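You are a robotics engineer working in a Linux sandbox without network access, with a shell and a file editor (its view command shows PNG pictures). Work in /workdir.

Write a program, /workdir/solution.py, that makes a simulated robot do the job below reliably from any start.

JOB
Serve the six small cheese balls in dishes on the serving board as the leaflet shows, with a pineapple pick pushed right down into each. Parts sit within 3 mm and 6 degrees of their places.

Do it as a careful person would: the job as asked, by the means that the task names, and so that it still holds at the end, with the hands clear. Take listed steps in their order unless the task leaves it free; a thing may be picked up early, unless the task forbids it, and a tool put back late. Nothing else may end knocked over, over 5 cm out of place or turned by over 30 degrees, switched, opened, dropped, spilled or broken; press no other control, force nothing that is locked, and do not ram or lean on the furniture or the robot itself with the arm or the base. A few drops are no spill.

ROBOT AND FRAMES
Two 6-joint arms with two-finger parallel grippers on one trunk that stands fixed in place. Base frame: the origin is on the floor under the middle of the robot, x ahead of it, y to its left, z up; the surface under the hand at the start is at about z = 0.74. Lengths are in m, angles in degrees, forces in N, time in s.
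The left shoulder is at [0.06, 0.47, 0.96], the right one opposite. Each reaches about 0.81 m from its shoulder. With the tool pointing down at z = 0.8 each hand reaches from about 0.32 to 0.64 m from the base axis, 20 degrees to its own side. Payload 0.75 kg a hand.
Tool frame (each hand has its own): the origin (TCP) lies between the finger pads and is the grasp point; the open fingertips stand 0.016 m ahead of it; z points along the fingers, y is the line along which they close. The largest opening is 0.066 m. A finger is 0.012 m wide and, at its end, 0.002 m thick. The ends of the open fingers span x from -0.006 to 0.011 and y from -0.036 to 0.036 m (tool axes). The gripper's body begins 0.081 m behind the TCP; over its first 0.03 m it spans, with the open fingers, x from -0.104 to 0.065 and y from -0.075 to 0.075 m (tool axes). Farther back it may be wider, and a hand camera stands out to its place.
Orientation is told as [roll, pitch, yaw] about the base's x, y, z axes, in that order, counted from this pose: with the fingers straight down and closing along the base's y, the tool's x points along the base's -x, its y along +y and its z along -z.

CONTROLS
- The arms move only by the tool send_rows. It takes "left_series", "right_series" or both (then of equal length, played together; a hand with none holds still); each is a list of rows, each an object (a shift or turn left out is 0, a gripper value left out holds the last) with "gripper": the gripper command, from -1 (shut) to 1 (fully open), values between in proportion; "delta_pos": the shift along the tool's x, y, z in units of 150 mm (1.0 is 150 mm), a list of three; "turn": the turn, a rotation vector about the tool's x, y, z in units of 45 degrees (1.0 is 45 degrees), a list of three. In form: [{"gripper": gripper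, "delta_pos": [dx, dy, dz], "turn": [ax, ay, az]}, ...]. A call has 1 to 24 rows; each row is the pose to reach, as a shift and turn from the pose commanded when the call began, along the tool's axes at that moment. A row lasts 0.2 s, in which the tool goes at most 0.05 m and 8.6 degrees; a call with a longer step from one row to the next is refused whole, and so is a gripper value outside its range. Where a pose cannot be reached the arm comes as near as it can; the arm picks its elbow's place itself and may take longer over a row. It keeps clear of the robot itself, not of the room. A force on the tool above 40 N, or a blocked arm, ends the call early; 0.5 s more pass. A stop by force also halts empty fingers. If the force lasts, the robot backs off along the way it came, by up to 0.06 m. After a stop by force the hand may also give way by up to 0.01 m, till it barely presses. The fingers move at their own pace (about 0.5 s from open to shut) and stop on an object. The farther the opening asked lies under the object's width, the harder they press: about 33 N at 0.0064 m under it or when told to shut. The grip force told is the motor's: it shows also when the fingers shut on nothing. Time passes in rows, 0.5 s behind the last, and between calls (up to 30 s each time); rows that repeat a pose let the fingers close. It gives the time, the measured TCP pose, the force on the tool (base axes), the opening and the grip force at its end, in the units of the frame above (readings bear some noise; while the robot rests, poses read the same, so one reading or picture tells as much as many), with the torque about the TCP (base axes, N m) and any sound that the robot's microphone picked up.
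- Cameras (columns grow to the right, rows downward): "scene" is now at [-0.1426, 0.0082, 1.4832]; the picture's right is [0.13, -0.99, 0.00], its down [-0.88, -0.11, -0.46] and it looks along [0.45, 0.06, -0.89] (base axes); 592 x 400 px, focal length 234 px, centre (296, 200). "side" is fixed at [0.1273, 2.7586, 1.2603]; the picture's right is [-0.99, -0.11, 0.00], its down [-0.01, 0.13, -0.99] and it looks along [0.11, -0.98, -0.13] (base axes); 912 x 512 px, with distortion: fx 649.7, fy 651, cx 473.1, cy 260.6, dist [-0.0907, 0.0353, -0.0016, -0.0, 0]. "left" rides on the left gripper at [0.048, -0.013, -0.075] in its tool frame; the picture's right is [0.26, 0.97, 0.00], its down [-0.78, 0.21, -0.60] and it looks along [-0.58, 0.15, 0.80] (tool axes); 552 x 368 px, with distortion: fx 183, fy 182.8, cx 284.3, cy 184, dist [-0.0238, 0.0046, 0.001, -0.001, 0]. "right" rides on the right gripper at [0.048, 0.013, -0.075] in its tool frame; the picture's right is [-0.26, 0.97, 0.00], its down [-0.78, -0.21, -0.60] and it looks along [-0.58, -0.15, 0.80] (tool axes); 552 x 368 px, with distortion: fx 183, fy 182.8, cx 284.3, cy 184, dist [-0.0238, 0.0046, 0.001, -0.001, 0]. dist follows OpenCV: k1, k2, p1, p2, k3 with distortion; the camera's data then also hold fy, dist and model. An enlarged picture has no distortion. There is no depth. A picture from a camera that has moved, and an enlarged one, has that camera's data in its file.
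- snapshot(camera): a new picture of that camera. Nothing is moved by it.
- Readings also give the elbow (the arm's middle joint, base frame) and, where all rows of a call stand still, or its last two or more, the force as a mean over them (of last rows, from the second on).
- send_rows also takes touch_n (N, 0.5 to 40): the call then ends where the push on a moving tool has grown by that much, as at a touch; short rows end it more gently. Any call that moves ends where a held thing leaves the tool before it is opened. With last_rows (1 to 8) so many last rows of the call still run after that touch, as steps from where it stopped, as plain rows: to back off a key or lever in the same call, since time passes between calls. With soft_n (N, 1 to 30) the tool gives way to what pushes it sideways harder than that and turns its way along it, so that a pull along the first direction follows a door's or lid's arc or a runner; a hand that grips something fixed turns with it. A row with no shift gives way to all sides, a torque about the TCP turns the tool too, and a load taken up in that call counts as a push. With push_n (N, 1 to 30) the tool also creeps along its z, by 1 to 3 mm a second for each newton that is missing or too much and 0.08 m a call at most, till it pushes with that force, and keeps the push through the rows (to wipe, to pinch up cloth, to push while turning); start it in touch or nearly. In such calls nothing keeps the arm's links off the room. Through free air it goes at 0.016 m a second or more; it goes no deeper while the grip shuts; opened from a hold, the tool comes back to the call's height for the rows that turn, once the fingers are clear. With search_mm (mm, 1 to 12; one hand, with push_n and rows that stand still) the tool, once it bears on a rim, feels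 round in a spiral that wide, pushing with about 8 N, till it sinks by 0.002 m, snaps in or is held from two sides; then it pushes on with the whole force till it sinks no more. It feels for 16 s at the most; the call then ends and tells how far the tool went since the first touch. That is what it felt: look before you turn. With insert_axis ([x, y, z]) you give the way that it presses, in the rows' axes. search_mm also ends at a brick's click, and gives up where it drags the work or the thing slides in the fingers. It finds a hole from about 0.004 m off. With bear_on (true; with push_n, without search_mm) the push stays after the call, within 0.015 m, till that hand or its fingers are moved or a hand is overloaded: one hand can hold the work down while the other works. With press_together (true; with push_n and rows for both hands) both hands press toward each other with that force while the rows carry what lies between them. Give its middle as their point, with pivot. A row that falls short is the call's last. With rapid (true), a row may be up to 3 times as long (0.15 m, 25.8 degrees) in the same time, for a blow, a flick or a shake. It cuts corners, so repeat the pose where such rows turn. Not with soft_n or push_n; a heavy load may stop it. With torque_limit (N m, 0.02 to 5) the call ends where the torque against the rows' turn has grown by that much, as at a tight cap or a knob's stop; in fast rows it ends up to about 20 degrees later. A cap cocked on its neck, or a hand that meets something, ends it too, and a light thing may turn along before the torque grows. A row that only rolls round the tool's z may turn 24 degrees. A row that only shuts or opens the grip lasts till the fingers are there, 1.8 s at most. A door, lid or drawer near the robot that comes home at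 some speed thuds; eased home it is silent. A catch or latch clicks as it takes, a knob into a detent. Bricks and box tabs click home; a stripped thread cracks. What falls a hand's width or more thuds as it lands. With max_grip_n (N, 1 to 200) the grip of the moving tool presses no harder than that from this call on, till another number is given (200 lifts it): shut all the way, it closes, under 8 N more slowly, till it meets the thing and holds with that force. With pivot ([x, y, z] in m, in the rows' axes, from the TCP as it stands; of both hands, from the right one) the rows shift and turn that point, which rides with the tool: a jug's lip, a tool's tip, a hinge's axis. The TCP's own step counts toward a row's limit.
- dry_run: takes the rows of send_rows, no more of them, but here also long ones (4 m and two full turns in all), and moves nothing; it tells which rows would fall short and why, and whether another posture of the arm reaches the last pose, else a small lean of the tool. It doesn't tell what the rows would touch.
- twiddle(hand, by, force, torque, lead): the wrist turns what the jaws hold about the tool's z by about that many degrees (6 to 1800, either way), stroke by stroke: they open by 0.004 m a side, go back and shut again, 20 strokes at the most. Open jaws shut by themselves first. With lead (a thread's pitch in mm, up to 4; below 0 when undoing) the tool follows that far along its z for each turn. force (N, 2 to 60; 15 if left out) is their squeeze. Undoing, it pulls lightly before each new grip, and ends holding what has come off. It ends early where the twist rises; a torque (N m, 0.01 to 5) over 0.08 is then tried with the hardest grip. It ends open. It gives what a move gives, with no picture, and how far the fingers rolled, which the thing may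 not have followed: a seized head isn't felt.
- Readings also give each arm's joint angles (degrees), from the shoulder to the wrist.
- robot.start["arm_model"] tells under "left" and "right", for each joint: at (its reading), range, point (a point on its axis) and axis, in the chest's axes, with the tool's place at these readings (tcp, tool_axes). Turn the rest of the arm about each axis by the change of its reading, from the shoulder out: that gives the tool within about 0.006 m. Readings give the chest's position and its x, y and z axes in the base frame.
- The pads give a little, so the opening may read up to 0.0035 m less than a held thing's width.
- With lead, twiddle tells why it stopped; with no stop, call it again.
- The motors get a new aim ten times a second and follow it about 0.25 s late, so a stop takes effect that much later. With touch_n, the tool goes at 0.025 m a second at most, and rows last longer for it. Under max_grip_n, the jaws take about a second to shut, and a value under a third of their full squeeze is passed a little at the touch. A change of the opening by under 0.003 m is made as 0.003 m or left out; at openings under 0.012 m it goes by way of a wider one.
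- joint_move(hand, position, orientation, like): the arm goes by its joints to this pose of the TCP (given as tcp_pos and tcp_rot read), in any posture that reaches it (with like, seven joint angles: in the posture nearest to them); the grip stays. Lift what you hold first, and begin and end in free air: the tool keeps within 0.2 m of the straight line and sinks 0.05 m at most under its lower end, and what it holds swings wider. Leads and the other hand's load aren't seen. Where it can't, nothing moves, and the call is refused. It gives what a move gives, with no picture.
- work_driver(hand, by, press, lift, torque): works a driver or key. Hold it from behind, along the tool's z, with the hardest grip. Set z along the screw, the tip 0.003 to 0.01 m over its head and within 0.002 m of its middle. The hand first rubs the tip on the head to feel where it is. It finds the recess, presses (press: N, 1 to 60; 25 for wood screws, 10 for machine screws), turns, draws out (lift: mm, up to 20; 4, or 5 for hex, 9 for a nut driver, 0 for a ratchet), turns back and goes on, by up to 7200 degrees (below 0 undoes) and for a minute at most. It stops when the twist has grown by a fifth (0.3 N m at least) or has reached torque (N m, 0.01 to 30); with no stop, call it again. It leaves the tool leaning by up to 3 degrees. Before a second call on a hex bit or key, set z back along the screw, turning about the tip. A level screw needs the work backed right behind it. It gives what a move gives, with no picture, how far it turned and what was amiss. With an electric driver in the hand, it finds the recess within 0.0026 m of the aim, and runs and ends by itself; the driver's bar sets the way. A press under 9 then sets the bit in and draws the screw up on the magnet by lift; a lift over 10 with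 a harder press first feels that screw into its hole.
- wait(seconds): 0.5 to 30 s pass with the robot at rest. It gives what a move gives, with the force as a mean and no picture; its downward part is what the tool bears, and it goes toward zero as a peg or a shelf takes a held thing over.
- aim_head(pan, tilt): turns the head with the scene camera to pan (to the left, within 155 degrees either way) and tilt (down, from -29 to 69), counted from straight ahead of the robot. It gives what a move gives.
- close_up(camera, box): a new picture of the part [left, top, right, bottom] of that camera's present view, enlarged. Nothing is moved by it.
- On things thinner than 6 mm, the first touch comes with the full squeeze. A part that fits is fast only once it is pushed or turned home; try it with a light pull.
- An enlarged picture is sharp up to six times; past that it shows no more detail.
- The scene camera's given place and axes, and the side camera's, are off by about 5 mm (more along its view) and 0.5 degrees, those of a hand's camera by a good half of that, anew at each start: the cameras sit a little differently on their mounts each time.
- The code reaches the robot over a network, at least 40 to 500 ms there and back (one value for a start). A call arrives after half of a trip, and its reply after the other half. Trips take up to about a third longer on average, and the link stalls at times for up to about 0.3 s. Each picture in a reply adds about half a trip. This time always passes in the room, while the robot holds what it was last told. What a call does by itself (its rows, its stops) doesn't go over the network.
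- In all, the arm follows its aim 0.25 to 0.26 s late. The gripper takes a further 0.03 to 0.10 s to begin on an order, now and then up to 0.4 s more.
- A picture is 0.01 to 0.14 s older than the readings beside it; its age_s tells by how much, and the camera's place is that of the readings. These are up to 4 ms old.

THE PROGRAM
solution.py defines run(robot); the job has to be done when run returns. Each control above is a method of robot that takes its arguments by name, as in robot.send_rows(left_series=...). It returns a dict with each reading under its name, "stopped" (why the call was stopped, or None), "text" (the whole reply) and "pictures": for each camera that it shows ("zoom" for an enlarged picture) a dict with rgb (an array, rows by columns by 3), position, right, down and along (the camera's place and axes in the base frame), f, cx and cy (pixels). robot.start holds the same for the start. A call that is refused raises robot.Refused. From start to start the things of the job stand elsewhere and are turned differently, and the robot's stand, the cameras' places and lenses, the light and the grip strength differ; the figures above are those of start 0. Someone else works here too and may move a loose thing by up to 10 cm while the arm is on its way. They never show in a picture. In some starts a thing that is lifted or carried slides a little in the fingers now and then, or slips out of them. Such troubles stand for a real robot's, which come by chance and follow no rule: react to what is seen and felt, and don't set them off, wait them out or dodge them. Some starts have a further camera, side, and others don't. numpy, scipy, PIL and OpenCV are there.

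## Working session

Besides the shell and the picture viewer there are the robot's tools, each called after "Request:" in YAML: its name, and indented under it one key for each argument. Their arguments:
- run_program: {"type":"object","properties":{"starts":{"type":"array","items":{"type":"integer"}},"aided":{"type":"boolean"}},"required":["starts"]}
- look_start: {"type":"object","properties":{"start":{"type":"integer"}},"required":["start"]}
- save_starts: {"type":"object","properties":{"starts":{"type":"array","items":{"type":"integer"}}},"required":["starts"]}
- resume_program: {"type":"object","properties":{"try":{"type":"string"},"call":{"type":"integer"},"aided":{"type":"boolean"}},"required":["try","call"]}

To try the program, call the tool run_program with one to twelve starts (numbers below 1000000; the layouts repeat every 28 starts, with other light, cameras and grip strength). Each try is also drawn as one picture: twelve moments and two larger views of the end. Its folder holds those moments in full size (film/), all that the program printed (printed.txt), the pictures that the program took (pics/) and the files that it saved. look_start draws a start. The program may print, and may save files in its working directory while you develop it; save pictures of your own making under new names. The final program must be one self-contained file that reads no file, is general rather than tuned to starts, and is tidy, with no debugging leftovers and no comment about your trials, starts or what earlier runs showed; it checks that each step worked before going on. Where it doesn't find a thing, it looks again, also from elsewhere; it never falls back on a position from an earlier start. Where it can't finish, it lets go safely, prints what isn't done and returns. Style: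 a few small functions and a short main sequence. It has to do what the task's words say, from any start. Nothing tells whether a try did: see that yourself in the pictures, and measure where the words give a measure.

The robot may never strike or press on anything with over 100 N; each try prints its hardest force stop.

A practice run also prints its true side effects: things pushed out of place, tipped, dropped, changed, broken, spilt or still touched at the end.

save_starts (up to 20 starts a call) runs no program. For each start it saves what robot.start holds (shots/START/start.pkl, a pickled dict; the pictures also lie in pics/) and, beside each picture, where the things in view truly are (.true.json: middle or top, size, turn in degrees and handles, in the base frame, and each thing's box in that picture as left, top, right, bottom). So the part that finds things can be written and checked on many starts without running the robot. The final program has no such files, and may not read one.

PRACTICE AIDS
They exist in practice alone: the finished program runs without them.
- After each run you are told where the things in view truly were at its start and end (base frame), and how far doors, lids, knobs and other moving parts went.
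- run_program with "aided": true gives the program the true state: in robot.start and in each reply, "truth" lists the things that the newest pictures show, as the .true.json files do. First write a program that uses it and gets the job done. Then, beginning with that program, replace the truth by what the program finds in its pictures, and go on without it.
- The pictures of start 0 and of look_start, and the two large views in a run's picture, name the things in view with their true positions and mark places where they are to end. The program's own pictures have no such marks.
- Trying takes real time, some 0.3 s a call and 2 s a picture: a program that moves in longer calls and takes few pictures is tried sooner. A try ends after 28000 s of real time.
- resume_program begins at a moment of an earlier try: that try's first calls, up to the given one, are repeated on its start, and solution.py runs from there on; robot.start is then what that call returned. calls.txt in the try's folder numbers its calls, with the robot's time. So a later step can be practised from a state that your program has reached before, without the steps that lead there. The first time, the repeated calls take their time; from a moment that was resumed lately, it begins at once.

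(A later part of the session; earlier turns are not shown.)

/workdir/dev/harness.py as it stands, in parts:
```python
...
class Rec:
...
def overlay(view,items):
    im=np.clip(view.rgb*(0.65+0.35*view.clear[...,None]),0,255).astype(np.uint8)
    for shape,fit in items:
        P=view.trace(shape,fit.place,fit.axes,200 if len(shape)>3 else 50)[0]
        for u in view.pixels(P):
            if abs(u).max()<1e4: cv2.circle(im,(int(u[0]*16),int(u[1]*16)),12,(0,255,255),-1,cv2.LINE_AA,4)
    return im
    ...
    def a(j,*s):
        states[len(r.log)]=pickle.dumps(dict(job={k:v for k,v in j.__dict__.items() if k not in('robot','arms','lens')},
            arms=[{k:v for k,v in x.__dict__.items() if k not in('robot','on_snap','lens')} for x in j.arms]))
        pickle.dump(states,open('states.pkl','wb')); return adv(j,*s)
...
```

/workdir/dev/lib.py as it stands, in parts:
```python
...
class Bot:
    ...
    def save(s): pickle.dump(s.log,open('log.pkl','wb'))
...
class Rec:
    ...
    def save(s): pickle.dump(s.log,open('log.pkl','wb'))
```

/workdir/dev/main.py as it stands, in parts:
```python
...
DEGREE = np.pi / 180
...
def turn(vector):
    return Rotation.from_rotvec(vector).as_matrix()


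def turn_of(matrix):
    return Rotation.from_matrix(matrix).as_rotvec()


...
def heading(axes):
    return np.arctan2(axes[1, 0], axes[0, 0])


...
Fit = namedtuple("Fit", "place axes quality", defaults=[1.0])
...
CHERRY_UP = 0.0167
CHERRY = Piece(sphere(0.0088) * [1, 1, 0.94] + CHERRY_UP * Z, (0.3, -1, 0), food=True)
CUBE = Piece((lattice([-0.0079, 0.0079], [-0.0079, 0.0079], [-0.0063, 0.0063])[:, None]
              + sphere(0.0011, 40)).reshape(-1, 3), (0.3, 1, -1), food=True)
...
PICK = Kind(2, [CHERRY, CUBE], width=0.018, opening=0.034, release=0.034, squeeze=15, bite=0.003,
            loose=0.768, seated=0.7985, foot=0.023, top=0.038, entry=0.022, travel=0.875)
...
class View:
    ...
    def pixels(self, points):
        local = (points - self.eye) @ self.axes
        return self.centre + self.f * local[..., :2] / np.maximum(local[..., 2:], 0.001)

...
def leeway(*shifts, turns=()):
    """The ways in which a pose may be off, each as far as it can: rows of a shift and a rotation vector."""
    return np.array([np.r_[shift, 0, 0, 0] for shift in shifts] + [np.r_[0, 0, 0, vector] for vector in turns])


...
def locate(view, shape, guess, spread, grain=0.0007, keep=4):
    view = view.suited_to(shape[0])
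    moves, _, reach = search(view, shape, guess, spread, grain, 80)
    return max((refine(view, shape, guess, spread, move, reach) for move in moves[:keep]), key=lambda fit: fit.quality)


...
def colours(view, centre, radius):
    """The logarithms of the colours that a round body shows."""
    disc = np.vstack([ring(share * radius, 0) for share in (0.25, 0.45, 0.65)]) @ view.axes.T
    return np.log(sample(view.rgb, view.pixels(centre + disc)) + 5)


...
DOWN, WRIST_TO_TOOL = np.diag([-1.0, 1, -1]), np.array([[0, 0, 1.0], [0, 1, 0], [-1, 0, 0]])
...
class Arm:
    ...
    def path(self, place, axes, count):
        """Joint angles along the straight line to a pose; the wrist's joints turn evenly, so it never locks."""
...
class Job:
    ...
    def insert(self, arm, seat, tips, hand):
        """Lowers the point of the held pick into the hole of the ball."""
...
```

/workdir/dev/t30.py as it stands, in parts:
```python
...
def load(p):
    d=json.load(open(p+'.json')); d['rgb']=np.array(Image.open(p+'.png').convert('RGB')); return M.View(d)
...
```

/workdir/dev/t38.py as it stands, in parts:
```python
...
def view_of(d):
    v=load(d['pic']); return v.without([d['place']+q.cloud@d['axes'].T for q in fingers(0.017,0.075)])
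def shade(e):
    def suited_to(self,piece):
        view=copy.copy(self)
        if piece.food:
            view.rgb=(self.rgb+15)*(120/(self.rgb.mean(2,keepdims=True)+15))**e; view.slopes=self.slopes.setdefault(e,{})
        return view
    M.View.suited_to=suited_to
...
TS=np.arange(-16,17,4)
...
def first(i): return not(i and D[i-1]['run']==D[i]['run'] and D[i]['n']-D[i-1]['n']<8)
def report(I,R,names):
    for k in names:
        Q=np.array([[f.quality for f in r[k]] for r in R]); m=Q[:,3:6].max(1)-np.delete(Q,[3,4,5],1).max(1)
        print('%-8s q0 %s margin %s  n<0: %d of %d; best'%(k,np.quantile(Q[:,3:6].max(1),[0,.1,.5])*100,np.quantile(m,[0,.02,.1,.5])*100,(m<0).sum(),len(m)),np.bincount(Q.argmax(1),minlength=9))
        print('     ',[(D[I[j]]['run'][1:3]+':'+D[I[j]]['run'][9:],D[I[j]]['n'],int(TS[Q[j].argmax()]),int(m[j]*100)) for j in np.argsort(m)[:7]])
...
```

```bash
cd /workdir; cat dev/t36.py | head -60; echo ------; cat dev/t38.py; echo -----; cat dev/t39.py; echo ----; cat dev/harness.py
```

```text
import sys; sys.path.insert(0,'/workdir/dev')
import numpy as np, cv2, main as M, show, harness as H
from t30 import load
from main import X,Y,Z,DEGREE,Piece,ring,Fit,leeway,locate,turn
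np.set_printoptions(suppress=True,precision=1,linewidth=190)
MOUNT={'right':(np.array([.048,.013,-.075]),np.array([[-.26,.97,0],[-.78,-.21,-.6],[-.58,-.15,.8]]).T),'left':(np.array([.048,-.013,-.075]),np.array([[.26,.97,0],[-.78,.21,-.6],[-.58,.15,.8]]).T)}
def hand(v,side):
    e,A=MOUNT[side]; U,_,V=np.linalg.svd(A); ax=v.axes@(U@V).T; return v.eye-ax@e+ax@M.TIP,ax
POINT=Piece(np.r_[ring(0.0014,-0.0085*Z),ring(0.0014,-0.0175*Z),ring(0.0002,-0.0232*Z)],food=True)
TOP=Piece(np.r_[ring(0.0014,0.024*Z),ring(0.0014,0.038*Z)],food=True)
if __name__=='__main__':
  run=sys.argv[1]; T=show.table(run); ims=[]
  for a in sys.argv[2:]:
    side={'l':'left','r':'right'}[a[0]]; n=int(a[1:]); v=load(T[n][:-4]); p,ax=hand(v,side)
    f=locate(v,M.fingers(0.017,0.03),Fit(p,ax),leeway(*0.008*M.LEVEL),0.0012); p=f.place
    v=v.without([p+q.cloud@ax.T for q in M.fingers(0.017,0.075)])
    x,y,z=ax.T; up=turn(M.heading(ax@M.DOWN)*Z); print(n,'fingers q%.2f'%f.quality,'lean %.0f'%np.degrees(np.arccos(-z[2])))
    for name,shape in (('plain',M.PICK.shape),('stick',M.PICK.shape+[POINT]),('both ',M.PICK.shape+[POINT,TOP])):
        F=[locate(v,shape,Fit(p-0.003*z,turn(t*DEGREE*y)@up),leeway(0.007*x,0.002*y,0.007*z)) for t in range(-20,21,4)]
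        b=max(F,key=lambda f:f.quality); print('   ',name,np.array([100*f.quality for f in F]).round().astype(int),'best',(np.argmax([f.quality for f in F])-5)*4,ax.T@(b.place-p)*1e3)
        if name!='stick': ims.append(H.overlay(v,[(shape,b)])[130:368,150:400])
  ims=[cv2.resize(i,None,fx=1.4,fy=1.4) for i in ims]; ims+=[0*ims[0]]*(-len(ims)%4)
  cv2.imwrite('pics/m.png',np.vstack([np.hstack(ims[i:i+4]) for i in range(0,len(ims),4)])[...,::-1])
------
import sys; sys.path.insert(0,'/workdir/dev')
import numpy as np, pickle, copy, time, main as M
from t30 import load
from t36 import POINT,TOP
from main import *
from multiprocessing import Pool
np.set_printoptions(suppress=True,precision=1,linewidth=190)
D=pickle.load(open('/workdir/dev/held.pkl','rb'))
def view_of(d):
    v=load(d['pic']); return v.without([d['place']+q.cloud@d['axes'].T for q in fingers(0.017,0.075)])
def shade(e):
    def suited_to(self,piece):
        view=copy.copy(self)
        if piece.food:
            view.rgb=(self.rgb+15)*(120/(self.rgb.mean(2,keepdims=True)+15))**e; view.slopes=self.slopes.setdefault(e,{})
        return view
    M.View.suited_to=suited_to
C=lambda t:CHERRY._replace(tint=t)
V={'now':(0.6,[CHERRY,CUBE]),'e1':(1.0,[CHERRY,CUBE]),'t1':(0.6,[C((1,-1,0)),CUBE]),'e1t1':(1.0,[C((1,-1,0)),CUBE]),'e.85t1':(.85,[C((1,-1,0)),CUBE])}
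TS=np.arange(-16,17,4)
def profile(d,names):
    v=view_of(d); p=d['place']; x,y,z=d['axes'].T; up=turn(heading(d['axes']@DOWN)*Z); R={}
    for k in names:
        e,shape=V[k]; shade(e)
        R[k]=[locate(v,shape,Fit(p-0.003*z,turn(t*DEGREE*y)@up),leeway(0.006*x,0.0015*y,0.006*z),keep=2) for t in TS]
    return R
def job(a): return profile(D[a[0]],a[1])
def first(i): return not(i and D[i-1]['run']==D[i]['run'] and D[i]['n']-D[i-1]['n']<8)
def report(I,R,names):
    for k in names:
        Q=np.array([[f.quality for f in r[k]] for r in R]); m=Q[:,3:6].max(1)-np.delete(Q,[3,4,5],1).max(1)
        print('%-8s q0 %s margin %s  n<0: %d of %d; best'%(k,np.quantile(Q[:,3:6].max(1),[0,.1,.5])*100,np.quantile(m,[0,.02,.1,.5])*100,(m<0).sum(),len(m)),np.bincount(Q.argmax(1),minlength=9))
        print('     ',[(D[I[j]]['run'][1:3]+':'+D[I[j]]['run'][9:],D[I[j]]['n'],int(TS[Q[j].argmax()]),int(m[j]*100)) for j in np.argsort(m)[:7]])
if __name__=='__main__':
    names=sys.argv[2:]; I=[i for i in range(len(D)) if first(i) and (D[i]['tilt'] or 0)<3 and D[i]['run'][:3] in('023','028')][::int(sys.argv[1])]
    I+=[i for i,d in enumerate(D) if d['run']=='028_start300' and d['n'] in(695,775) and i not in I]
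    t=time.time()
    with Pool(2) as p: R=p.map(job,[(i,names) for i in I],4)
    pickle.dump((I,[{k:[tuple(f) for f in v] for k,v in r.items()} for r in R]),open('/workdir/dev/prof.pkl','wb')); print(len(I),time.time()-t); report(I,R,names)
-----
import sys; sys.path.insert(0,'/workdir/dev')
from t38 import *
import cv2
def classes(rgb):
    r,g,b=np.moveaxis(np.log(cv2.GaussianBlur(rgb,(0,0),0.7)+6),-1,0)
    red=np.clip((r-g-0.55)/0.4,0,1); yellow=np.clip((g-b-0.55)/0.4,0,1)*(1-red)*np.clip((r-g+0.15)/0.1,0,1)
    return np.dstack([red,yellow,0*red])*200+30
if __name__=='__main__':
    seen=set(); ims=[]
    for i,d in enumerate(D):
        if d['run'][:3] in('023','028') and d['run'] not in seen and first(i) and (i+1==len(D) or D[i+1]['run']!=d['run']):
            seen.add(d['run']); v=view_of(d); u=v.pixels(d['place']+0.004*Z).astype(int); cut=lambda a:cv2.getRectSubPix(a.astype(np.uint8),(110,190),(float(u[0]),float(u[1])))
            ims.append(np.hstack([cut(v.rgb*(0.7+0.3*v.clear[...,None])+20*(1-v.clear[...,None])),cut(classes(v.rgb))]))
    ims+=[0*ims[0]]*(-len(ims)%6)
    cv2.imwrite('/workdir/pics/m.png',np.vstack([np.hstack(ims[i:i+6]) for i in range(0,len(ims),6)])[...,::-1])
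----
"""dev only: logs calls, fits and truth comparisons"""
import sys,pickle,time,os,traceback
import numpy as np, cv2
np.set_printoptions(suppress=True,precision=1,linewidth=170)
import main as M
class Rec:
    def __init__(s,robot): s._r=robot; s.start=dict(robot.start); s.Refused=robot.Refused; s.log=[]; s.truth=robot.start.get('truth'); s.t=0
    def __getattr__(s,n):
        def f(**k):
            r=getattr(s._r,n)(**k); s.log.append((n,k,{a:b for a,b in r.items() if a!='pictures'}))
            if 'pictures' in r and r['pictures'] and 'truth' in r: s.truth=r['truth']
            s.t=r.get('time',s.t)
            if r.get('stopped'): print('   STOPPED',len(s.log),r['text'][:400].replace('\n',' | '))
            else:
                for line in r.get('text','').split('\n'):
                    if any(w in line.lower() for w in ('short','sound','heard','thud','slid','slip')): print('   TEXT',len(s.log),line[:200])
            return r
        return f
def overlay(view,items):
    im=np.clip(view.rgb*(0.65+0.35*view.clear[...,None]),0,255).astype(np.uint8)
    for shape,fit in items:
        P=view.trace(shape,fit.place,fit.axes,200 if len(shape)>3 else 50)[0]
        for u in view.pixels(P):
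            if abs(u).max()<1e4: cv2.circle(im,(int(u[0]*16),int(u[1]*16)),12,(0,255,255),-1,cv2.LINE_AA,4)
    return im
def label(shape):
    if len(shape)>3: return 'board'
    if len(shape)==3: return 'cherry++'
    for n in ('RIM','COAT','CHERRY','LEAFLET','RECESS','HOLE'):
        if np.array_equal(shape[0].cloud,getattr(M,n).cloud): return n.lower()+('+' if len(shape)>1 else '')
    return 'fingers'
TRUE={'rim':('dish',0.009),'coat':('ball',-0.002),'cherry':('pineapple',-0.0075),'board':('board',0.009)}
def restore(r,st):
    """a Job in a saved state"""
    for side,a in zip(M.SHOULDERS,st['arms']):
        v=a['lens']; r.start.setdefault('pictures',{})
        r.start['pictures']=dict(r.start['pictures'] or {}); r.start['pictures'][side]=dict(rgb=v.rgb,position=v.eye,right=v.axes[:,0],down=v.axes[:,1],along=v.axes[:,2],f=v.f,cx=v.centre[0]+.5,cy=v.centre[1]+.5)
    if 'left_tcp_pos' not in r.start: r.start.update({k:v for k,v in r.wait(seconds=0.5).items() if k!='pictures'})
    job=M.Job(r); job.__dict__.update(st['job'])
    for arm,a in zip(job.arms,st['arms']): arm.__dict__.update(a); arm.note(r.start)
    return job
def run(robot,patch=None,main=None):
    sys.stdout=open('out.txt','w',buffering=1); os.makedirs('fits',exist_ok=True)
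    r=Rec(robot); t0=time.time(); quiet=[0]; saved=[]
    locate=M.locate; views={}
    def loc(view,shape,guess,spread,*grain,**kw):
        f=locate(view,shape,guess,spread,*grain,**kw)
        if quiet[0]: return f
        n=len(r.log); name=label(shape); err=''
        key=TRUE.get(name.rstrip('+'))
        if r.truth and key:
            T=[(np.array(t['centre'])+key[1]*M.Z-(0.03*np.array([np.cos(np.radians(t['yaw'])),np.sin(np.radians(t['yaw'])),0]) if name=='board' else 0),t) for t in r.truth if key[0] in t['name']]
            if T: p,t=min(T,key=lambda a:M.norm(a[0]-f.place)); err='| true %s err %s tilt %s yaw %s'%(p*1000,(f.place-p)*1000,t['tilt'],t['yaw'])
        print('   %d %s q%.2f d%s turn%s %s'%(n,name,f.quality,(f.place-guess.place)*1000,np.degrees(M.turn_of(f.axes@guess.axes.T)),err))
        views.setdefault(n,[]).append((shape,f)); cv2.imwrite('fits/%04d.jpg'%n,overlay(view,views[n])[...,::-1])
        saved.append((n,name,view.eye,view.axes,guess.place,guess.axes,spread,grain,tuple(f)))
        return f
    M.locate=loc
    def hush(owner,name):
        g=getattr(owner,name)
        def f(*a,**k):
            quiet[0]+=1
            try: return g(*a,**k)
            finally: quiet[0]-=1
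        setattr(owner,name,f)
    hush(M,'find_board'); hush(M.Job,'poses'); hush(M,'lying_pick')
    hush(M,'tipped_dish'); td=M.tipped_dish
    def td2(view,*a):
        f=td(view,*a); n=len(r.log); print('   %d tipped q%.2f %s tilt %.0f az %.0f'%(n,f.quality,f.place*1000,np.degrees(M.tilt(f.axes)),np.degrees(np.arctan2(f.axes[1,2],f.axes[0,2]))))
        views.setdefault(n,[]).append(([M.RIM,M.BOWL],f)); cv2.imwrite('fits/%04d.jpg'%n,overlay(view,views[n][-1:])[...,::-1])
        return f
    M.tipped_dish=td2
    lp=M.lying_pick
    def lp2(view,cherry,*a):
        f=lp(view,cherry,*a)
        if not quiet[0]:
            n=len(r.log); print('   %d lying q%.2f %s tilt %.0f az %.0f'%(n,f.quality,f.place*1000,np.degrees(M.tilt(f.axes)),np.degrees(np.arctan2(f.axes[1,2],f.axes[0,2]))))
            views.setdefault(n,[]).append((M.PICK.shape,f)); cv2.imwrite('fits/%04d.jpg'%n,overlay(view,views[n][-1:])[...,::-1])
        return f
    M.lying_pick=lp2
    ba=M.ball_axes
    def ba2(view,centre,*a):
        o=ba(view,centre,*a)
        if M.tilt(o)>0.1: print('   %d ball_axes tilt %.0f az %.0f'%(len(r.log),np.degrees(M.tilt(o)),np.degrees(np.arctan2(o[1,2],o[0,2]))))
        return o
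    M.ball_axes=ba2
    def after(owner,name,show):
        g=getattr(owner,name)
        def f(*a,**k):
            o=g(*a,**k); print('[%d %.0fs %.0fs] %s'%(len(r.log),r.t,time.time()-t0,name),show(o,*a)); return o
        setattr(owner,name,f)
    after(M.Job,'find_board',lambda o,j:(j.board.place*1000,round(np.degrees(M.heading(j.board.axes)),1),round(float(j.board.quality),2)))
    after(M.Job,'survey',lambda o,j,*a:' '.join('%s(%d,%d,%d,%d)'%(p.name[:5]+'_'*int(M.tilt(p.axes)>M.FALLEN),*p.place*1000,p.quality*100) for p in j.parts))
    after(M.Job,'choose',lambda o,j,*a:'NO MOVE' if not o else '%s %s %s lean %d seat %d goal %d'%(o[1].side,o[2].name+(' FALLEN%d'%np.degrees(M.tilt(o[2].axes)) if M.tilt(o[2].axes)>M.FALLEN and not o[1].load else ''),o[2].place*1000,round(np.degrees(o[3])),o[4],o[5]))
    after(M.Job,'misfit',lambda o,j,*a:'%.2f %s'%(o,j.layers))
    after(M.Arm,'learn',lambda o,a,*b:(a.side,o,np.degrees(a.errors[:9]),a.errors[9:]*1000))
    grip=M.Arm.grip
    def g(a,w,**k):
        grip(a,w,**k); print('   %d grip %.1f -> %.1f at %s q %s'%(len(r.log),w*1000,a.width*1000,a.place*1000,np.degrees(a.q).round()))
    M.Arm.grip=g
    go=M.Arm.go
    def g2(a,place,axes,within=0.003,*b,**k):
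        n=len(r.log)
        try: return go(a,place,axes,within,*b,**k)
        finally:
            if within<0.002 or len(r.log)-n>3: print('   %d go x%d miss %s'%(len(r.log),len(r.log)-n,(a.place-place)*1000))
    M.Arm.go=g2
    if patch: patch(M,r)
    try: (main or M.run)(r)
    except Exception: traceback.print_exc(file=sys.stdout)
    finally:
        print('END calls',len(r.log),'sim',r.t,'real',round(time.time()-t0))
        pickle.dump(r.log,open('log.pkl','wb')); pickle.dump(saved,open('fits.pkl','wb'))

def layout_of(r):
    from layouts import layout
    b=[t for t in r.start['truth'] if 'board' in t['name']][0]['centre']
    return min(range(28),key=lambda s:M.norm(np.array([t for t in layout(s) if 'board' in t['name']][0]['centre'])-b))
def dropper(plan,seats=(0,3)):
    """short job with parts let fall on the way; plan: {(layer, nth put): share of the way}"""
    def patch(M,r):
        M.STEPS[:]=[('dish',M.DISH,seats),('pecan ball',M.BALL,seats),('pick',M.PICK,seats)]
        M.Job.review=lambda j:None
        put=M.Job.put; count=M.Counter()
        def p(j,arm,seat,final):
            kind=arm.load.kind; count[kind.layer]+=1; share=plan.get((kind.layer,count[kind.layer]))
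            if share is not None:
                goal=j.seat(seat,kind); (c,),(hand,)=j.postures(arm,kind,goal,j.board.axes,[arm.lean],True)
                j.park(but=arm); at=(1-share)*arm.place+share*goal; at[2]=kind.travel
                arm.rise(kind.travel); arm.step(at,hand if share>0.4 else arm.axes); arm.load=None; arm.grip(0.05)
                print('   %d DROPPED at'%len(r.log),arm.place*1000); raise M.Trouble('dropped on purpose')
            return put(j,arm,seat,final)
        M.Job.put=p
    return patch
def keep_states(M,r):
    adv=M.Job.advance; states={}
    def a(j,*s):
        states[len(r.log)]=pickle.dumps(dict(job={k:v for k,v in j.__dict__.items() if k not in('robot','arms','lens')},
            arms=[{k:v for k,v in x.__dict__.items() if k not in('robot','on_snap','lens')} for x in j.arms]))
        pickle.dump(states,open('states.pkl','wb')); return adv(j,*s)
    M.Job.advance=a
def mixed(robot,plans):
    def patch(M,r):
        s=layout_of(r); print('layout',s)
        if s in plans: dropper(plans[s])(M,r)
    run(robot,patch)

def dish_drops(most=7,after=2):
    """dishes only, let fall again and again over the board"""
    def patch(M,r):
        M.STEPS[:]=[('dish',M.DISH,range(6))]; M.Job.review=lambda j:None
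        rng=np.random.default_rng(int(abs(r.start['left_tcp_pos'][1])*1e5)+int(r.start['left_tcp_pos'][0]*1e4)); put=M.Job.put; drops=[0]; rest=[0]
        def p(j,arm,seat,final):
            rest[0]+=1
            if len(j.dished())>=after and drops[0]<most and rng.random()<0.65 and j.troubles<2:
                for _ in range(100):
                    at=j.board.place+j.board.axes@(rng.uniform(-1,1,3)*[0.14,0.095,0]); at[2]=M.DISH.seated
                    (c,),(hand,)=j.postures(arm,M.DISH,at,j.board.axes,[arm.lean],True)
                    if c<20: break
                at[2]=M.DISH.travel; drops[0]+=1
                j.park(but=arm); arm.rise(M.DISH.travel); arm.step(at,hand); arm.load=None; arm.grip(0.066)
                j.park(); j.table_view(0.03)
                T=min((t for t in r.truth if 'dish' in t['name']),key=lambda t:M.norm((np.array(t['centre'])-at)*[1,1,.01])-0.03*(t['centre'][2]>.762 or t['tilt']>5))
                print('DROP %d at %s -> %s tilt %s board %s'%(len(r.log),at*1000,np.array(T['centre'])*1000,T['tilt'],((np.array(T['centre'])-j.board.place)@j.board.axes*1000).round()))
                j.troubles=0; raise M.Trouble('dropped on purpose')
            return put(j,arm,seat,final)
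        M.Job.put=p
    return patch

def food_drops(balls=2,picks=3):
    """whole job, balls and picks let fall somewhere on their way"""
    def patch(M,r):
        M.Job.review=lambda j:None
        rng=np.random.default_rng(int(abs(r.start['left_tcp_pos'][1])*1e5)+int(r.start['left_tcp_pos'][0]*1e4)); put=M.Job.put
        left={1:set(rng.choice(6,balls,replace=False)),2:set(rng.choice(6,picks,replace=False))}
        def p(j,arm,seat,final):
            kind=arm.load.kind; done=sum(c>kind.layer for c in j.layers)
            if done in left.get(kind.layer,()):
                left[kind.layer].discard(done); share=rng.uniform(0.05,0.9); name=arm.load.name
                goal=j.seat(seat,kind); (c,),(hand,)=j.postures(arm,kind,goal,j.board.axes,[arm.lean],True)
                j.park(but=arm); arm.rise(kind.travel); q=arm.path(np.r_[goal[:2],kind.travel],hand,20)[int(share*20)]
                at,hand=arm.pose(q,arm.errors); arm.step(at,hand); arm.load=None; arm.grip(0.05)
                print('DROP %d %s at %s'%(len(r.log),name,at*1000)); raise M.Trouble('dropped on purpose')
            return put(j,arm,seat,final)
        M.Job.put=p
    return patch
```

```bash
cd /workdir/dev; cat > t40.py <<'E'
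import sys; sys.path.insert(0,'/workdir/dev')
from t38 import *
import t38, cv2
def classes(rgb,kind):
    r,g,b=np.moveaxis(np.log(cv2.GaussianBlur(rgb,(0,0),0.7)+6),-1,0)
    red=np.clip((r-g-0.55)/0.4,0,1); yellow=np.clip((g-b-0.55)/0.4,0,1)*(1-red)*np.clip((r-g+0.15)/0.1,0,1)
    if kind=='red': yellow*=0
    return (np.dstack([red,yellow,0*red])*60+90).astype(np.float32)
def prof(d,names):
    v=view_of(d); p=d['place']; x,y,z=d['axes'].T; up=turn(heading(d['axes']@DOWN)*Z); R={}
    for k in names:
        shade(0.6); w=v; shape=[CHERRY,CUBE]
        if k=='cls':
            shade(0); w=copy.copy(v); w.slopes={}; w.rgb=classes(v.rgb,k); shape=[CHERRY._replace(tint=(1,0,0)),CUBE._replace(tint=(0,1,0))]
        R[k]=[locate(w,shape,Fit(p-0.003*z,turn(t*DEGREE*y)@up),leeway(0.006*x,0.0015*y,0.006*z),keep=2) for t in TS]
    return R
def job2(a): return prof(D[a[0]],a[1])
if __name__=='__main__':
    names=sys.argv[2:]; I=[i for i in range(len(D)) if first(i) and (D[i]['tilt'] or 0)<3 and D[i]['run'][:3] in('023','028')][::int(sys.argv[1])]
    I+=[i for i,d in enumerate(D) if d['run']=='028_start300' and d['n'] in(695,775) and i not in I]
    t=time.time()
    with Pool(2) as p: R=p.map(job2,[(i,names) for i in I],4)
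    pickle.dump((I,[{k:[tuple(f) for f in v] for k,v in r.items()} for r in R]),open('/workdir/dev/prof.pkl','wb')); print(len(I),time.time()-t); report(I,R,names)
    for k in names: print(k,np.array([100*f.quality for f in R[-1][k]]),np.median([[100*f.quality for f in r[k]] for r in R],0))
E
timeout 550 python3 t40.py 2 now cls; python3 - <<'E'
import pickle,numpy as np
D=pickle.load(open('/workdir/dev/held.pkl','rb')); print(D[0]); 
from collections import Counter
print(Counter((d['run'][:3], None if d['tilt'] is None else int(d['tilt'])) for d in D))
E
```

```text
77 24.419565439224243
now      q0 [27.1 35.1 56.7] margin [-26.1 -21.5 -13.6   1.9]  n<0: 28 of 77; best [15  6  3  9 25 15  2  2  0]
      [('28:300', 802, -16, -26), ('28:300', 909, -16, -22), ('28:287', 524, -16, -20), ('28:300', 775, -16, -18), ('23:196', 705, -16, -17), ('23:196', 523, -16, -17), ('23:219', 572, -16, -16)]
cls      q0 [21.8 26.5 39.7] margin [-13.9 -11.1  -8.6  -0.4]  n<0: 40 of 77; best [19  6  7 13 20  4  6  2  0]
      [('28:290', 711, -16, -13), ('23:198', 461, -16, -11), ('28:292', 608, -8, -10), ('23:209', 641, -16, -10), ('28:300', 909, -16, -10), ('28:288', 586, -16, -9), ('28:287', 682, -8, -9)]
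now [58.6 43.8 27.1 33.9 39.8 38.5 33.4 25.  18.2] [48.  45.5 42.9 48.1 55.3 54.  47.5 39.6 34.3]
cls [29.6 23.4 33.5 34.6 28.5 16.7 23.2 13.7  9.2] [34.2 33.5 33.5 36.6 37.  33.4 28.3 24.8 24. ]
{'run': '022_start1', 'n': 402, 'pic': '/workdir/runs/022_start1/pics/456_zoom', 'side': 'right', 'place': array([ 0.39442481, -0.02252752,  0.83982671]), 'axes': array([[ 0.0404662 , -0.99909814,  0.01147176],
       [-0.93494553, -0.03386426,  0.35318883],
       [-0.35244771, -0.02500629, -0.93544807]]), 'q': 0.3811396658420563, 'tilt': None}
Counter({('028', None): 91, ('023', None): 70, ('022', None): 48, ('027', None): 23, ('022', 0): 19, ('022', 1): 17, ('026', None): 14, ('027', 1): 13, ('027', 0): 10, ('026', 1): 5, ('026', 2): 3, ('026', 0): 3, ('026', 4): 2, ('022', 2): 1, ('027', 8): 1, ('027', 6): 1})
```

```bash
cd /workdir/dev; cat > t41.py <<'E'
import sys; sys.path.insert(0,'/workdir/dev')
from t40 import *
import harness as H
I,R=pickle.load(open('prof.pkl','rb')); ims=[]
m=[r['now'][4][2]-r['now'][0][2] for r in R]
for j in list(np.argsort(m)[[0,2,4,7]])+list(np.argsort(m)[[-1,-10]]):
    d=D[I[j]]; v=view_of(d); u=v.pixels(d['place']+0.004*Z)
    cut=lambda a:cv2.resize(cv2.getRectSubPix(a.astype(np.uint8),(130,190),(float(u[0]),float(u[1]))),None,fx=2,fy=2,interpolation=cv2.INTER_CUBIC)
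    row=[cut(np.clip(v.rgb*1.3,0,255))]+[cut(H.overlay(v,[(PICK.shape,Fit(*R[j]['now'][k]))])) for k in (4,0)]
    ims.append(np.hstack(row)); print(d['run'],d['n'],[round(R[j]['now'][k][2],2) for k in (4,0)],[d['axes'].T@(R[j]['now'][k][0]-d['place'])*1000 for k in (4,0)], np.degrees(np.arccos(-d['axes'][2,2])))
cv2.imwrite('/workdir/pics/m.png',np.vstack([np.hstack(ims[i:i+2]) for i in range(0,6,2)])[...,::-1])
E
python3 t41.py
```

```text
028_start300 802 [np.float32(0.31), np.float32(0.61)] [array([ 1.8,  0. , -3.7]), array([ 1.2, -0. , -1.6])] 22.917057517136154
028_start300 695 [np.float32(0.28), np.float32(0.52)] [array([ 2.2, -0. , -2.8]), array([ 1.8,  0.4, -0.1])] 18.73071392916464
028_start287 524 [np.float32(0.31), np.float32(0.53)] [array([ 0.2,  0.1, -0.6]), array([ 0.4, -0. , -0.4])] 23.63105333064633
023_start196 523 [np.float32(0.31), np.float32(0.51)] [array([-1.8, -0.1, -0.3]), array([-1. ,  0. , -1.6])] 19.19435599233255
023_start218 576 [np.float32(0.58), np.float32(0.34)] [array([ 1.6,  0.2, -5.6]), array([ 2. ,  0.2, -5.4])] 18.422458610985494
028_start284 476 [np.float32(0.61), np.float32(0.43)] [array([ 0.8, -0.2, -5.1]), array([ 1.2,  0. , -5.3])] 20.609948049175667
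```

View /workdir/pics/m.png

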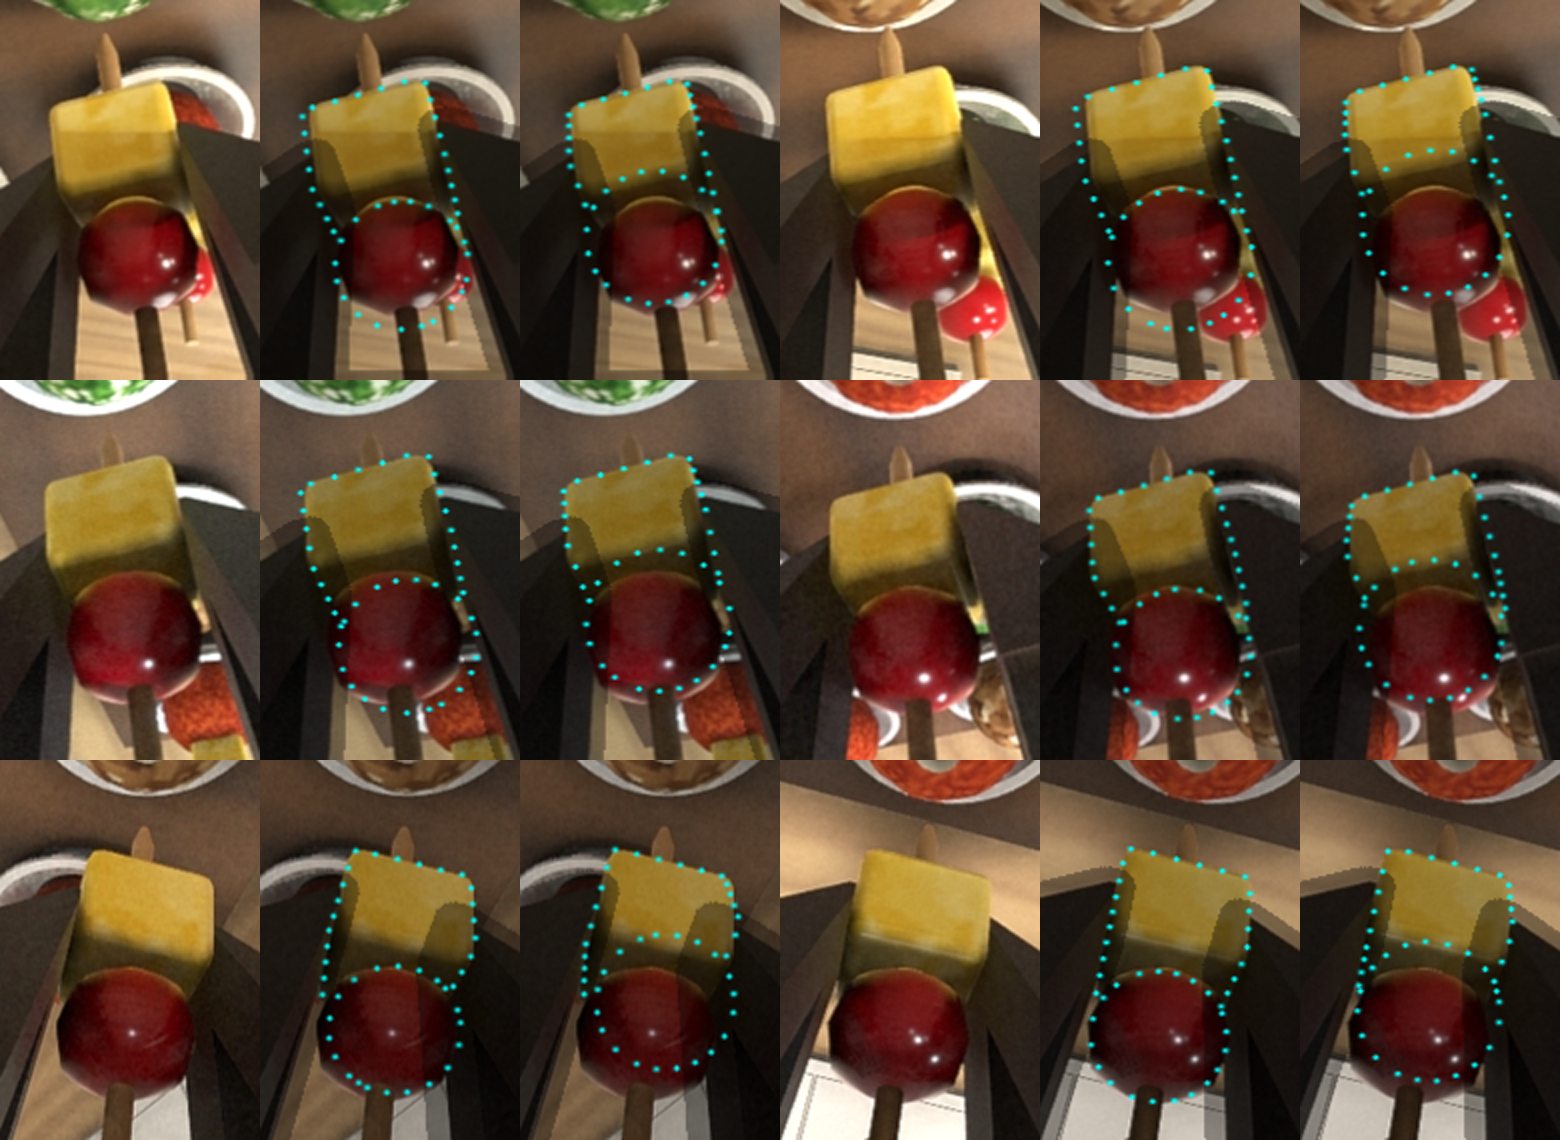

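```bash
cd /workdir/dev; cat > t42.py <<'E'
import sys; sys.path.insert(0,'/workdir/dev')
from t38 import *
def red(view,fit,r):
    logs=colours(view,fit.place+CHERRY_UP*fit.axes[:,2],r); return (logs[:,0]-logs[:,1]>0.6).mean()
def one(a):
    i,t=a; d=D[i]; v=view_of(d); p=d['place']; x,y,z=d['axes'].T; up=turn(heading(d['axes']@DOWN)*Z)
    g=Fit(p-0.003*z,turn(t*DEGREE*y)@up); shifts,turns=[0.007*x,0.0015*y,0.007*z],[15*DEGREE*y,5*DEGREE*np.cross(y,Z)]
    plain=locate(v,PICK.shape,g,leeway(*shifts)); tu=locate(v,PICK.shape,plain,leeway(*np.multiply(shifts,.7),turns=turns),0.001)
    ang=lambda f:np.degrees(turn_of(f.axes@up.T)@y)
    return [i,t,plain.quality,tu.quality,ang(tu)]+[red(v,f,r) for r in(0.011,0.013) for f in(plain,tu)]
if __name__=='__main__':
    I=[i for i in range(len(D)) if first(i) and (D[i]['tilt'] or 0)<3 and D[i]['run'][:3] in('023','028')]
    with Pool(2) as p: R=np.array(p.map(one,[(i,t) for t in(0,-10,10) for i in I],4))
    np.save('t42.npy',R); np.set_printoptions(precision=2)
    for t in(0,-10,10):
        r=R[R[:,1]==t]; acc=r[:,3]>r[:,2]+.03
        print('guess',t,len(r),'accepted',acc.sum(),'angles',np.histogram(np.where(acc,r[:,4],t),[-40,-12,-7,-3,3,7,12,40])[0])
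        for lo,hi in((-40,-7),(-7,-3),(-3,3),(3,7),(7,40)):
            s=r[acc&(r[:,4]>lo)&(r[:,4]<=hi)]
            if len(s): print('   ',lo,hi,len(s),'red11 turned',np.quantile(s[:,6],[0,.1,.5,.9,1]),'gain',np.quantile(s[:,6]-s[:,5],[0,.1,.5,.9,1]),'red13 gain',np.quantile(s[:,8]-s[:,7],[0,.1,.5,.9,1]))
E
timeout 550 python3 t42.py
```

```text
guess 0 152 accepted 63 angles [ 13  10   8 120   1   0   0]
    -40 -7 23 red11 turned [0.79 0.83 0.84 0.87 0.88] gain [-0.09 -0.07 -0.01  0.03  0.06] red13 gain [-0.15 -0.08 -0.04 -0.01  0.04]
    -7 -3 8 red11 turned [0.87 0.9  0.92 0.95 0.97] gain [-0.01 -0.01  0.04  0.07  0.09] red13 gain [-0.09 -0.08 -0.02  0.02  0.04]
    -3 3 31 red11 turned [0.87 0.88 0.93 0.98 0.99] gain [-0.04 -0.02  0.    0.03  0.06] red13 gain [-0.06 -0.02  0.02  0.06  0.13]
    3 7 1 red11 turned [0.99 0.99 0.99 0.99 0.99] gain [0.02 0.02 0.02 0.02 0.02] red13 gain [0.11 0.11 0.11 0.11 0.11]
guess -10 152 accepted 126 angles [30 33 38 50  1  0  0]
    -40 -7 37 red11 turned [0.77 0.83 0.85 0.89 0.97] gain [-0.08 -0.06 -0.01  0.02  0.12] red13 gain [-0.07 -0.05 -0.02  0.02  0.06]
    -7 -3 38 red11 turned [0.9  0.91 0.93 0.97 0.99] gain [-0.03 -0.02  0.01  0.06  0.08] red13 gain [-0.08 -0.04  0.02  0.07  0.09]
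    -3 3 50 red11 turned [0.87 0.9  0.95 0.98 1.  ] gain [-0.    0.    0.06  0.1   0.16] red13 gain [-0.06 -0.02  0.02  0.06  0.11]
    3 7 1 red11 turned [1. 1. 1. 1. 1.] gain [0. 0. 0. 0. 0.] red13 gain [0. 0. 0. 0. 0.]
guess 10 152 accepted 129 angles [ 0  1  8 61 53 28  1]
    -40 -7 1 red11 turned [0.85 0.85 0.85 0.85 0.85] gain [-0.05 -0.05 -0.05 -0.05 -0.05] red13 gain [-0.02 -0.02 -0.02 -0.02 -0.02]
    -7 -3 8 red11 turned [0.86 0.86 0.89 0.92 0.93] gain [-0.02 -0.01  0.02  0.07  0.16] red13 gain [-0.13 -0.08 -0.01  0.06  0.08]
    -3 3 61 red11 turned [0.84 0.88 0.93 0.97 0.99] gain [-0.01  0.    0.02  0.09  0.14] red13 gain [-0.04 -0.01  0.01  0.06  0.1 ]
    3 7 53 red11 turned [0.87 0.91 0.96 0.99 1.  ] gain [-0.01 -0.    0.01  0.04  0.11] red13 gain [-0.03 -0.01  0.01  0.05  0.07]
    7 40 6 red11 turned [0.83 0.88 0.94 0.97 0.99] gain [-0.   -0.    0.01  0.01  0.02] red13 gain [-0.01 -0.01  0.01  0.04  0.06]
```

```bash
cd /workdir; for d in runs/023_* runs/028_*; do echo "$d: $(grep -h Trouble $d/printed.txt | sort | uniq -c | tr '\n' ';' | cut -c1-300)"; done; grep -l "misses the hole" runs/02[2-7]_*/out.txt | head -20; cat dev/t37.py | head -50
```

```text
runs/023_start196:       1 Trouble: stopped in row 6 (right hand): the held thing left the tool; the commanded pose is now the measured one;      1 Trouble: stopped in row 7 (right hand): the held thing left the tool; the commanded pose is now the measured one;
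runs/023_start198:       1 Trouble: the fingers missed the dish;
runs/023_start201: 
runs/023_start202: 
runs/023_start205:       1 Trouble: stopped in row 12 (left hand): the held thing left the tool; the commanded pose is now the measured one;
runs/023_start209: 
runs/023_start211: 
runs/023_start214:       4 Trouble: no dish is found;      2 Trouble: stopped in row 13 (left hand): the held thing left the tool; the commanded pose is now the measured one;      5 Trouble: the dish is not where it was seen;
runs/023_start215: 
runs/023_start218:       1 Trouble: a part does not show on its seat;      1 Trouble: the board is no longer where it was;
runs/023_start219: 
runs/023_start221: 
runs/028_start281:       1 Trouble: a part does not show on its seat;      3 Trouble: no pecan ball is found;      4 Trouble: the pecan ball is not where it was seen;
runs/028_start283:       1 Trouble: the paprika ball is not where it was seen;
runs/028_start284:       1 Trouble: the fingers missed the paprika ball;
runs/028_start287: 
runs/028_start288:       1 Trouble: stopped in row 7 (left hand): the held thing left the tool; the commanded pose is now the measured one;
runs/028_start290: 
runs/028_start291:       1 Trouble: the fingers missed the dish;      1 Trouble: the pick misses the hole;
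runs/028_start292:       1 Trouble: the fingers missed the dish;
runs/028_start294:       2 Trouble: a part does not show on its seat;      1 Trouble: stopped in row 7 (right hand): the held thing left the tool; the commanded pose is now the measured one;
runs/028_start296:       1 Trouble: the fingers missed the paprika ball;
runs/028_start297:       1 Trouble: the pecan ball is not where it was seen;
runs/028_start300:       3 Trouble: no hand can bring the dish to its seat;      1 Trouble: stopped in row 6 (left hand): the force on the tool passed its limit at 40 N (the readings are from after the stop); the commanded pose is now the measured one;      1 Trouble: stopped in row 6 (right hand): the force on the to
runs/026_start5/out.txt
runs/027_start12/out.txt
runs/027_start5/out.txt
runs/027_start8/out.txt
runs/027_start9/out.txt
"""collect pictures of a pick in the fingers at aiming height"""
import sys; sys.path.insert(0,'/workdir/dev')
import numpy as np, glob, json, pickle, main as M, show
from t30 import load
from t36 import hand
from main import *
from multiprocessing import Pool
def one(run):
    out=[]; T=show.table(run); truth={}
    try:
        L=pickle.load(open(f'runs/{run}/log.pkl','rb'))
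    except Exception: L=None
    for n,p in T.items():
        d=json.load(open(p[:-4]+'.json'))
        if not (0.87<d['position'][2]<0.96 and 250<d['f']<520): continue
        v=load(p[:-4]); best=None
        for side in ('left','right'):
            at,ax=hand(v,side)
            if not 0.82<at[2]<0.855 or abs(ax[2,1])>0.1: continue
            try: f=locate(v,fingers(0.017,0.03),Fit(at,ax),leeway(*0.008*LEVEL),0.0012)
            except Trouble: continue
            if best is None or f.quality>best[1].quality: best=side,f
        if best and best[1].quality>0.35:
            side,f=best; logs=colours(v,f.place+0.014*Z,0.007); r,g,b=np.median(logs,0)
            if r-g>0.5:
                t=None
                if L and L[n-1][2].get('truth'):
                    P=[t for t in L[n-1][2]['truth'] if 'pineapple' in t['name'] and t['centre'][2]>0.82]
                    t=P[0]['tilt'] if P else None
                out.append(dict(run=run,n=n,pic=p[:-4],side=side,place=f.place,axes=f.axes,q=float(f.quality),tilt=t))
    return out
if __name__=='__main__':
    runs=[r.split('/')[-1] for r in sorted(glob.glob('runs/02[23678]_*'))]
    with Pool(4) as p: D=sum(p.map(one,runs,1),[])
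    pickle.dump(D,open('dev/held.pkl','wb')); print(len(runs),len(D))
    print(sorted(d['tilt'] for d in D if d['tilt'] is not None))
```

```bash
cd /workdir; cut -c1-150 runs/028_start300/printed.txt; cut -c1-150 runs/028_start291/printed.txt; cut -c1-150 runs/028_start281/printed.txt; for f in runs/026_start5 runs/027_start12 runs/027_start5 runs/027_start8 runs/027_start9; do echo == $f; grep -B9 "misses the hole" $f/out.txt | grep -E "cherry|Trouble" | cut -c1-150 | head -12; done
```

```text
Trouble: stopped in row 7 (left hand): the held thing left the tool; the commanded pose is now the measured one
Trouble: no hand can bring the dish to its seat
Trouble: no hand can bring the dish to its seat
Trouble: no hand can bring the dish to its seat
Trouble: the pick misses the hole
Trouble: the pick misses the hole
Trouble: the pick misses the hole
Trouble: the pick misses the hole
Trouble: stopped in row 6 (right hand): the force on the tool passed its limit at 40 N (the readings are from after the stop); the commanded pose is n
Trouble: stopped in row 6 (left hand): the force on the tool passed its limit at 40 N (the readings are from after the stop); the commanded pose is no
Trouble: the hand does not get there
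Trouble: the hand does not get there
Not done: pick on 1 seats, and what follows.
Trouble: the fingers missed the dish
Trouble: the pick misses the hole
All six are served.
Trouble: a part does not show on its seat
Trouble: no pecan ball is found
Trouble: the pecan ball is not where it was seen
Trouble: the pecan ball is not where it was seen
Trouble: the pecan ball is not where it was seen
Trouble: no pecan ball is found
Trouble: no pecan ball is found
Trouble: the pecan ball is not where it was seen
Not done: pecan ball on 1 seats, and what follows.
== runs/026_start5
   846 cherry+ q0.60 d[ 0.8 -2.1  0.4] turn[0. 0. 0.] | true [ 525.  -133.   767.5] err [  2.2 170.7  72.2] tilt 0 yaw -83.0
   846 cherry+ q0.62 d[ 0.1 -0.3 -0.4] turn[1.4 0.6 0. ] | true [ 525.  -133.   767.5] err [  2.2 170.4  71.9] tilt 0 yaw -83.0
   850 cherry+ q0.58 d[-0.1  0.6  0.4] turn[0. 0. 0.] | true [ 525.  -133.   767.5] err [  4.1 173.4  43.1] tilt 0 yaw -83.0
   850 cherry+ q0.59 d[ 0.  -0.2 -0.3] turn[0.7 0.2 0. ] | true [ 525.  -133.   767.5] err [  4.2 173.1  42.8] tilt 0 yaw -83.0
Trouble: the pick misses the hole
== runs/027_start12
   648 cherry+ q0.60 d[-2.9 -1.1  0.5] turn[-3.4 10.9 -0.3] | true [ 610.  -181.   767.5] err [-210.2  257.4   72. ] tilt 0 yaw -110.0
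   650 cherry+ q0.76 d[-0.1 -0.  -0.3] turn[0. 0. 0.] | true [ 610.  -181.   767.5] err [-207.4  258.8   71.4] tilt 0 yaw -110.0
   650 cherry+ q0.76 d[-0.   0.1  0.1] turn[ 0.3  0.4 -0. ] | true [ 610.  -181.   767.5] err [-207.4  258.9   71.5] tilt 0 yaw -110.0
   654 cherry+ q0.56 d[6.6 4.6 3.8] turn[0. 0. 0.] | true [ 610.  -181.   767.5] err [-189.9  266.8   45.3] tilt 0 yaw -110.0
   654 cherry+ q0.68 d[-1.8 -0.9  0.2] turn[-3.   6.2 -0.5] | true [ 610.  -181.   767.5] err [-191.7  265.9   45.5] tilt 0 yaw -110.0
Trouble: the pick misses the hole
== runs/027_start5
   1018 cherry+ q0.57 d[-3.1 -0.7  2.7] turn[0. 0. 0.] | true [381.   15.  839.5] err [-10.5  -2.2   1.8] tilt 0 yaw -170.0
   1018 cherry+ q0.57 d[-0.1  0.1  0.8] turn[ 0.5 -1.3  0. ] | true [381.   15.  839.5] err [-10.6  -2.2   2.6] tilt 0 yaw -170.0
   1023 cherry+ q0.52 d[-0.4 -0.1  0.5] turn[0. 0. 0.] | true [386.   17.  802.5] err [-10.9  -1.6   1.3] tilt 1 yaw -170.0
   1023 cherry+ q0.57 d[3.4 0.7 0. ] turn[  2.4 -11.3   0.1] | true [386.   17.  802.5] err [-7.5 -1.   1.4] tilt 1 yaw -170.0
Trouble: the pick misses the hole
   1059 cherry+ q0.59 d[-3.   0.4  1.6] turn[0. 0. 0.] | true [381.   16.  839.5] err [-10.3  -1.8   0.5] tilt 0 yaw 170.0
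   1059 cherry+ q0.60 d[-0.1  0.1  0.6] turn[ 0.1 -0.7  0. ] | true [381.   16.  839.5] err [-10.3  -1.6   1.1] tilt 0 yaw 170.0
   1062 cherry+ q0.57 d[-0.3  0.2  0.9] turn[0. 0. 0.] | true [385.   16.  803.5] err [-10.6  -1.2   1.6] tilt 1 yaw 170.0
   1062 cherry+ q0.61 d[ 3.3 -0.7  0.1] turn[ -2.3 -11.   -0. ] | true [385.   16.  803.5] err [-7.3 -1.9  1.7] tilt 1 yaw 170.0
Trouble: the pick misses the hole
== runs/027_start8
   676 cherry+ q0.61 d[-0.8  2.2  0.1] turn[7.6 2.8 0. ] | true [432.  145.  797.5] err [  20.3 -114.5   41.6] tilt 0 yaw -34.0
   678 cherry+ q0.64 d[-0.1  0.1 -0.6] turn[0. 0. 0.] | true [432.  145.  797.5] err [  18.  -114.3   39.5] tilt 0 yaw -34.0
   678 cherry+ q0.64 d[ 0.9 -3.   0.8] turn[-9.7 -2.7 -0.1] | true [432.  145.  797.5] err [  18.9 -117.2   40.3] tilt 0 yaw -34.0
   681 cherry+ q0.49 d[0.  1.1 1.3] turn[0. 0. 0.] | true [432.  145.  797.5] err [  21.7 -115.3   13.3] tilt 0 yaw -34.0
   681 cherry+ q0.65 d[ 1.2 -4.3  1.2] turn[-14.7  -3.9  -0.3] | true [432.  145.  797.5] err [  22.9 -119.6   14.5] tilt 0 yaw -34.0
Trouble: the pick misses the hole
== runs/027_start9
   1421 cherry+ q0.59 d[ 0.6  0.1 -0.1] turn[0. 0. 0.] | true [402.  -27.  837.5] err [-4.9 -7.6 -0.7] tilt 6 yaw 159.0
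   1421 cherry+ q0.60 d[-0.9  0.2  0. ] turn[ 0.6  3.1 -0. ] | true [402.  -27.  837.5] err [-5.8 -7.4 -0.7] tilt 6 yaw 159.0
   1428 cherry+ q0.56 d[-0.1  0.   0.3] turn[0. 0. 0.] | true [402.  -24.  814.5] err [-4.7 -7.8 -1.1] tilt 6 yaw 159.0
   1428 cherry+ q0.60 d[-0.9  0.3  0.1] turn[0.9 2.8 0. ] | true [402.  -24.  814.5] err [-5.6 -7.5 -1. ] tilt 6 yaw 159.0
Trouble: the pick misses the hole
   1464 cherry+ q0.62 d[ 0.  -0.6  0.7] turn[3.9 1.8 0. ] | true [404.  -28.  835.5] err [-5.3 -7.8 -2.2] tilt 2 yaw -42.0
   1466 cherry+ q0.58 d[ 0.1 -0.1  0.5] turn[0. 0. 0.] | true [406.  -27.  841.5] err [-5.5 -7.8 -1.6] tilt 5 yaw -42.0
   1466 cherry+ q0.58 d[ 0.1 -0.1  0.6] turn[ 0.2  0.7 -0. ] | true [406.  -27.  841.5] err [-5.4 -7.8 -1. ] tilt 5 yaw -42.0
   1469 cherry+ q0.60 d[ 0.1  0.1 -0.1] turn[0. 0. 0.] | true [408.  -24.  814.5] err [-5.1 -8.3 -1.6] tilt 5 yaw -42.0
   1469 cherry+ q0.60 d[-0.  -0.   0.1] turn[-0.2  0.4 -0. ] | true [408.  -24.  814.5] err [-5.2 -8.3 -1.5] tilt 5 yaw -42.0
Trouble: the pick misses the hole
   1482 cherry+ q0.61 d[-0.1 -0.  -0.1] turn[-0.3  0.3  0. ] | true [405.  -29.  837.5] err [-6.  -7.6 -1.9] tilt 2 yaw -41.0
```

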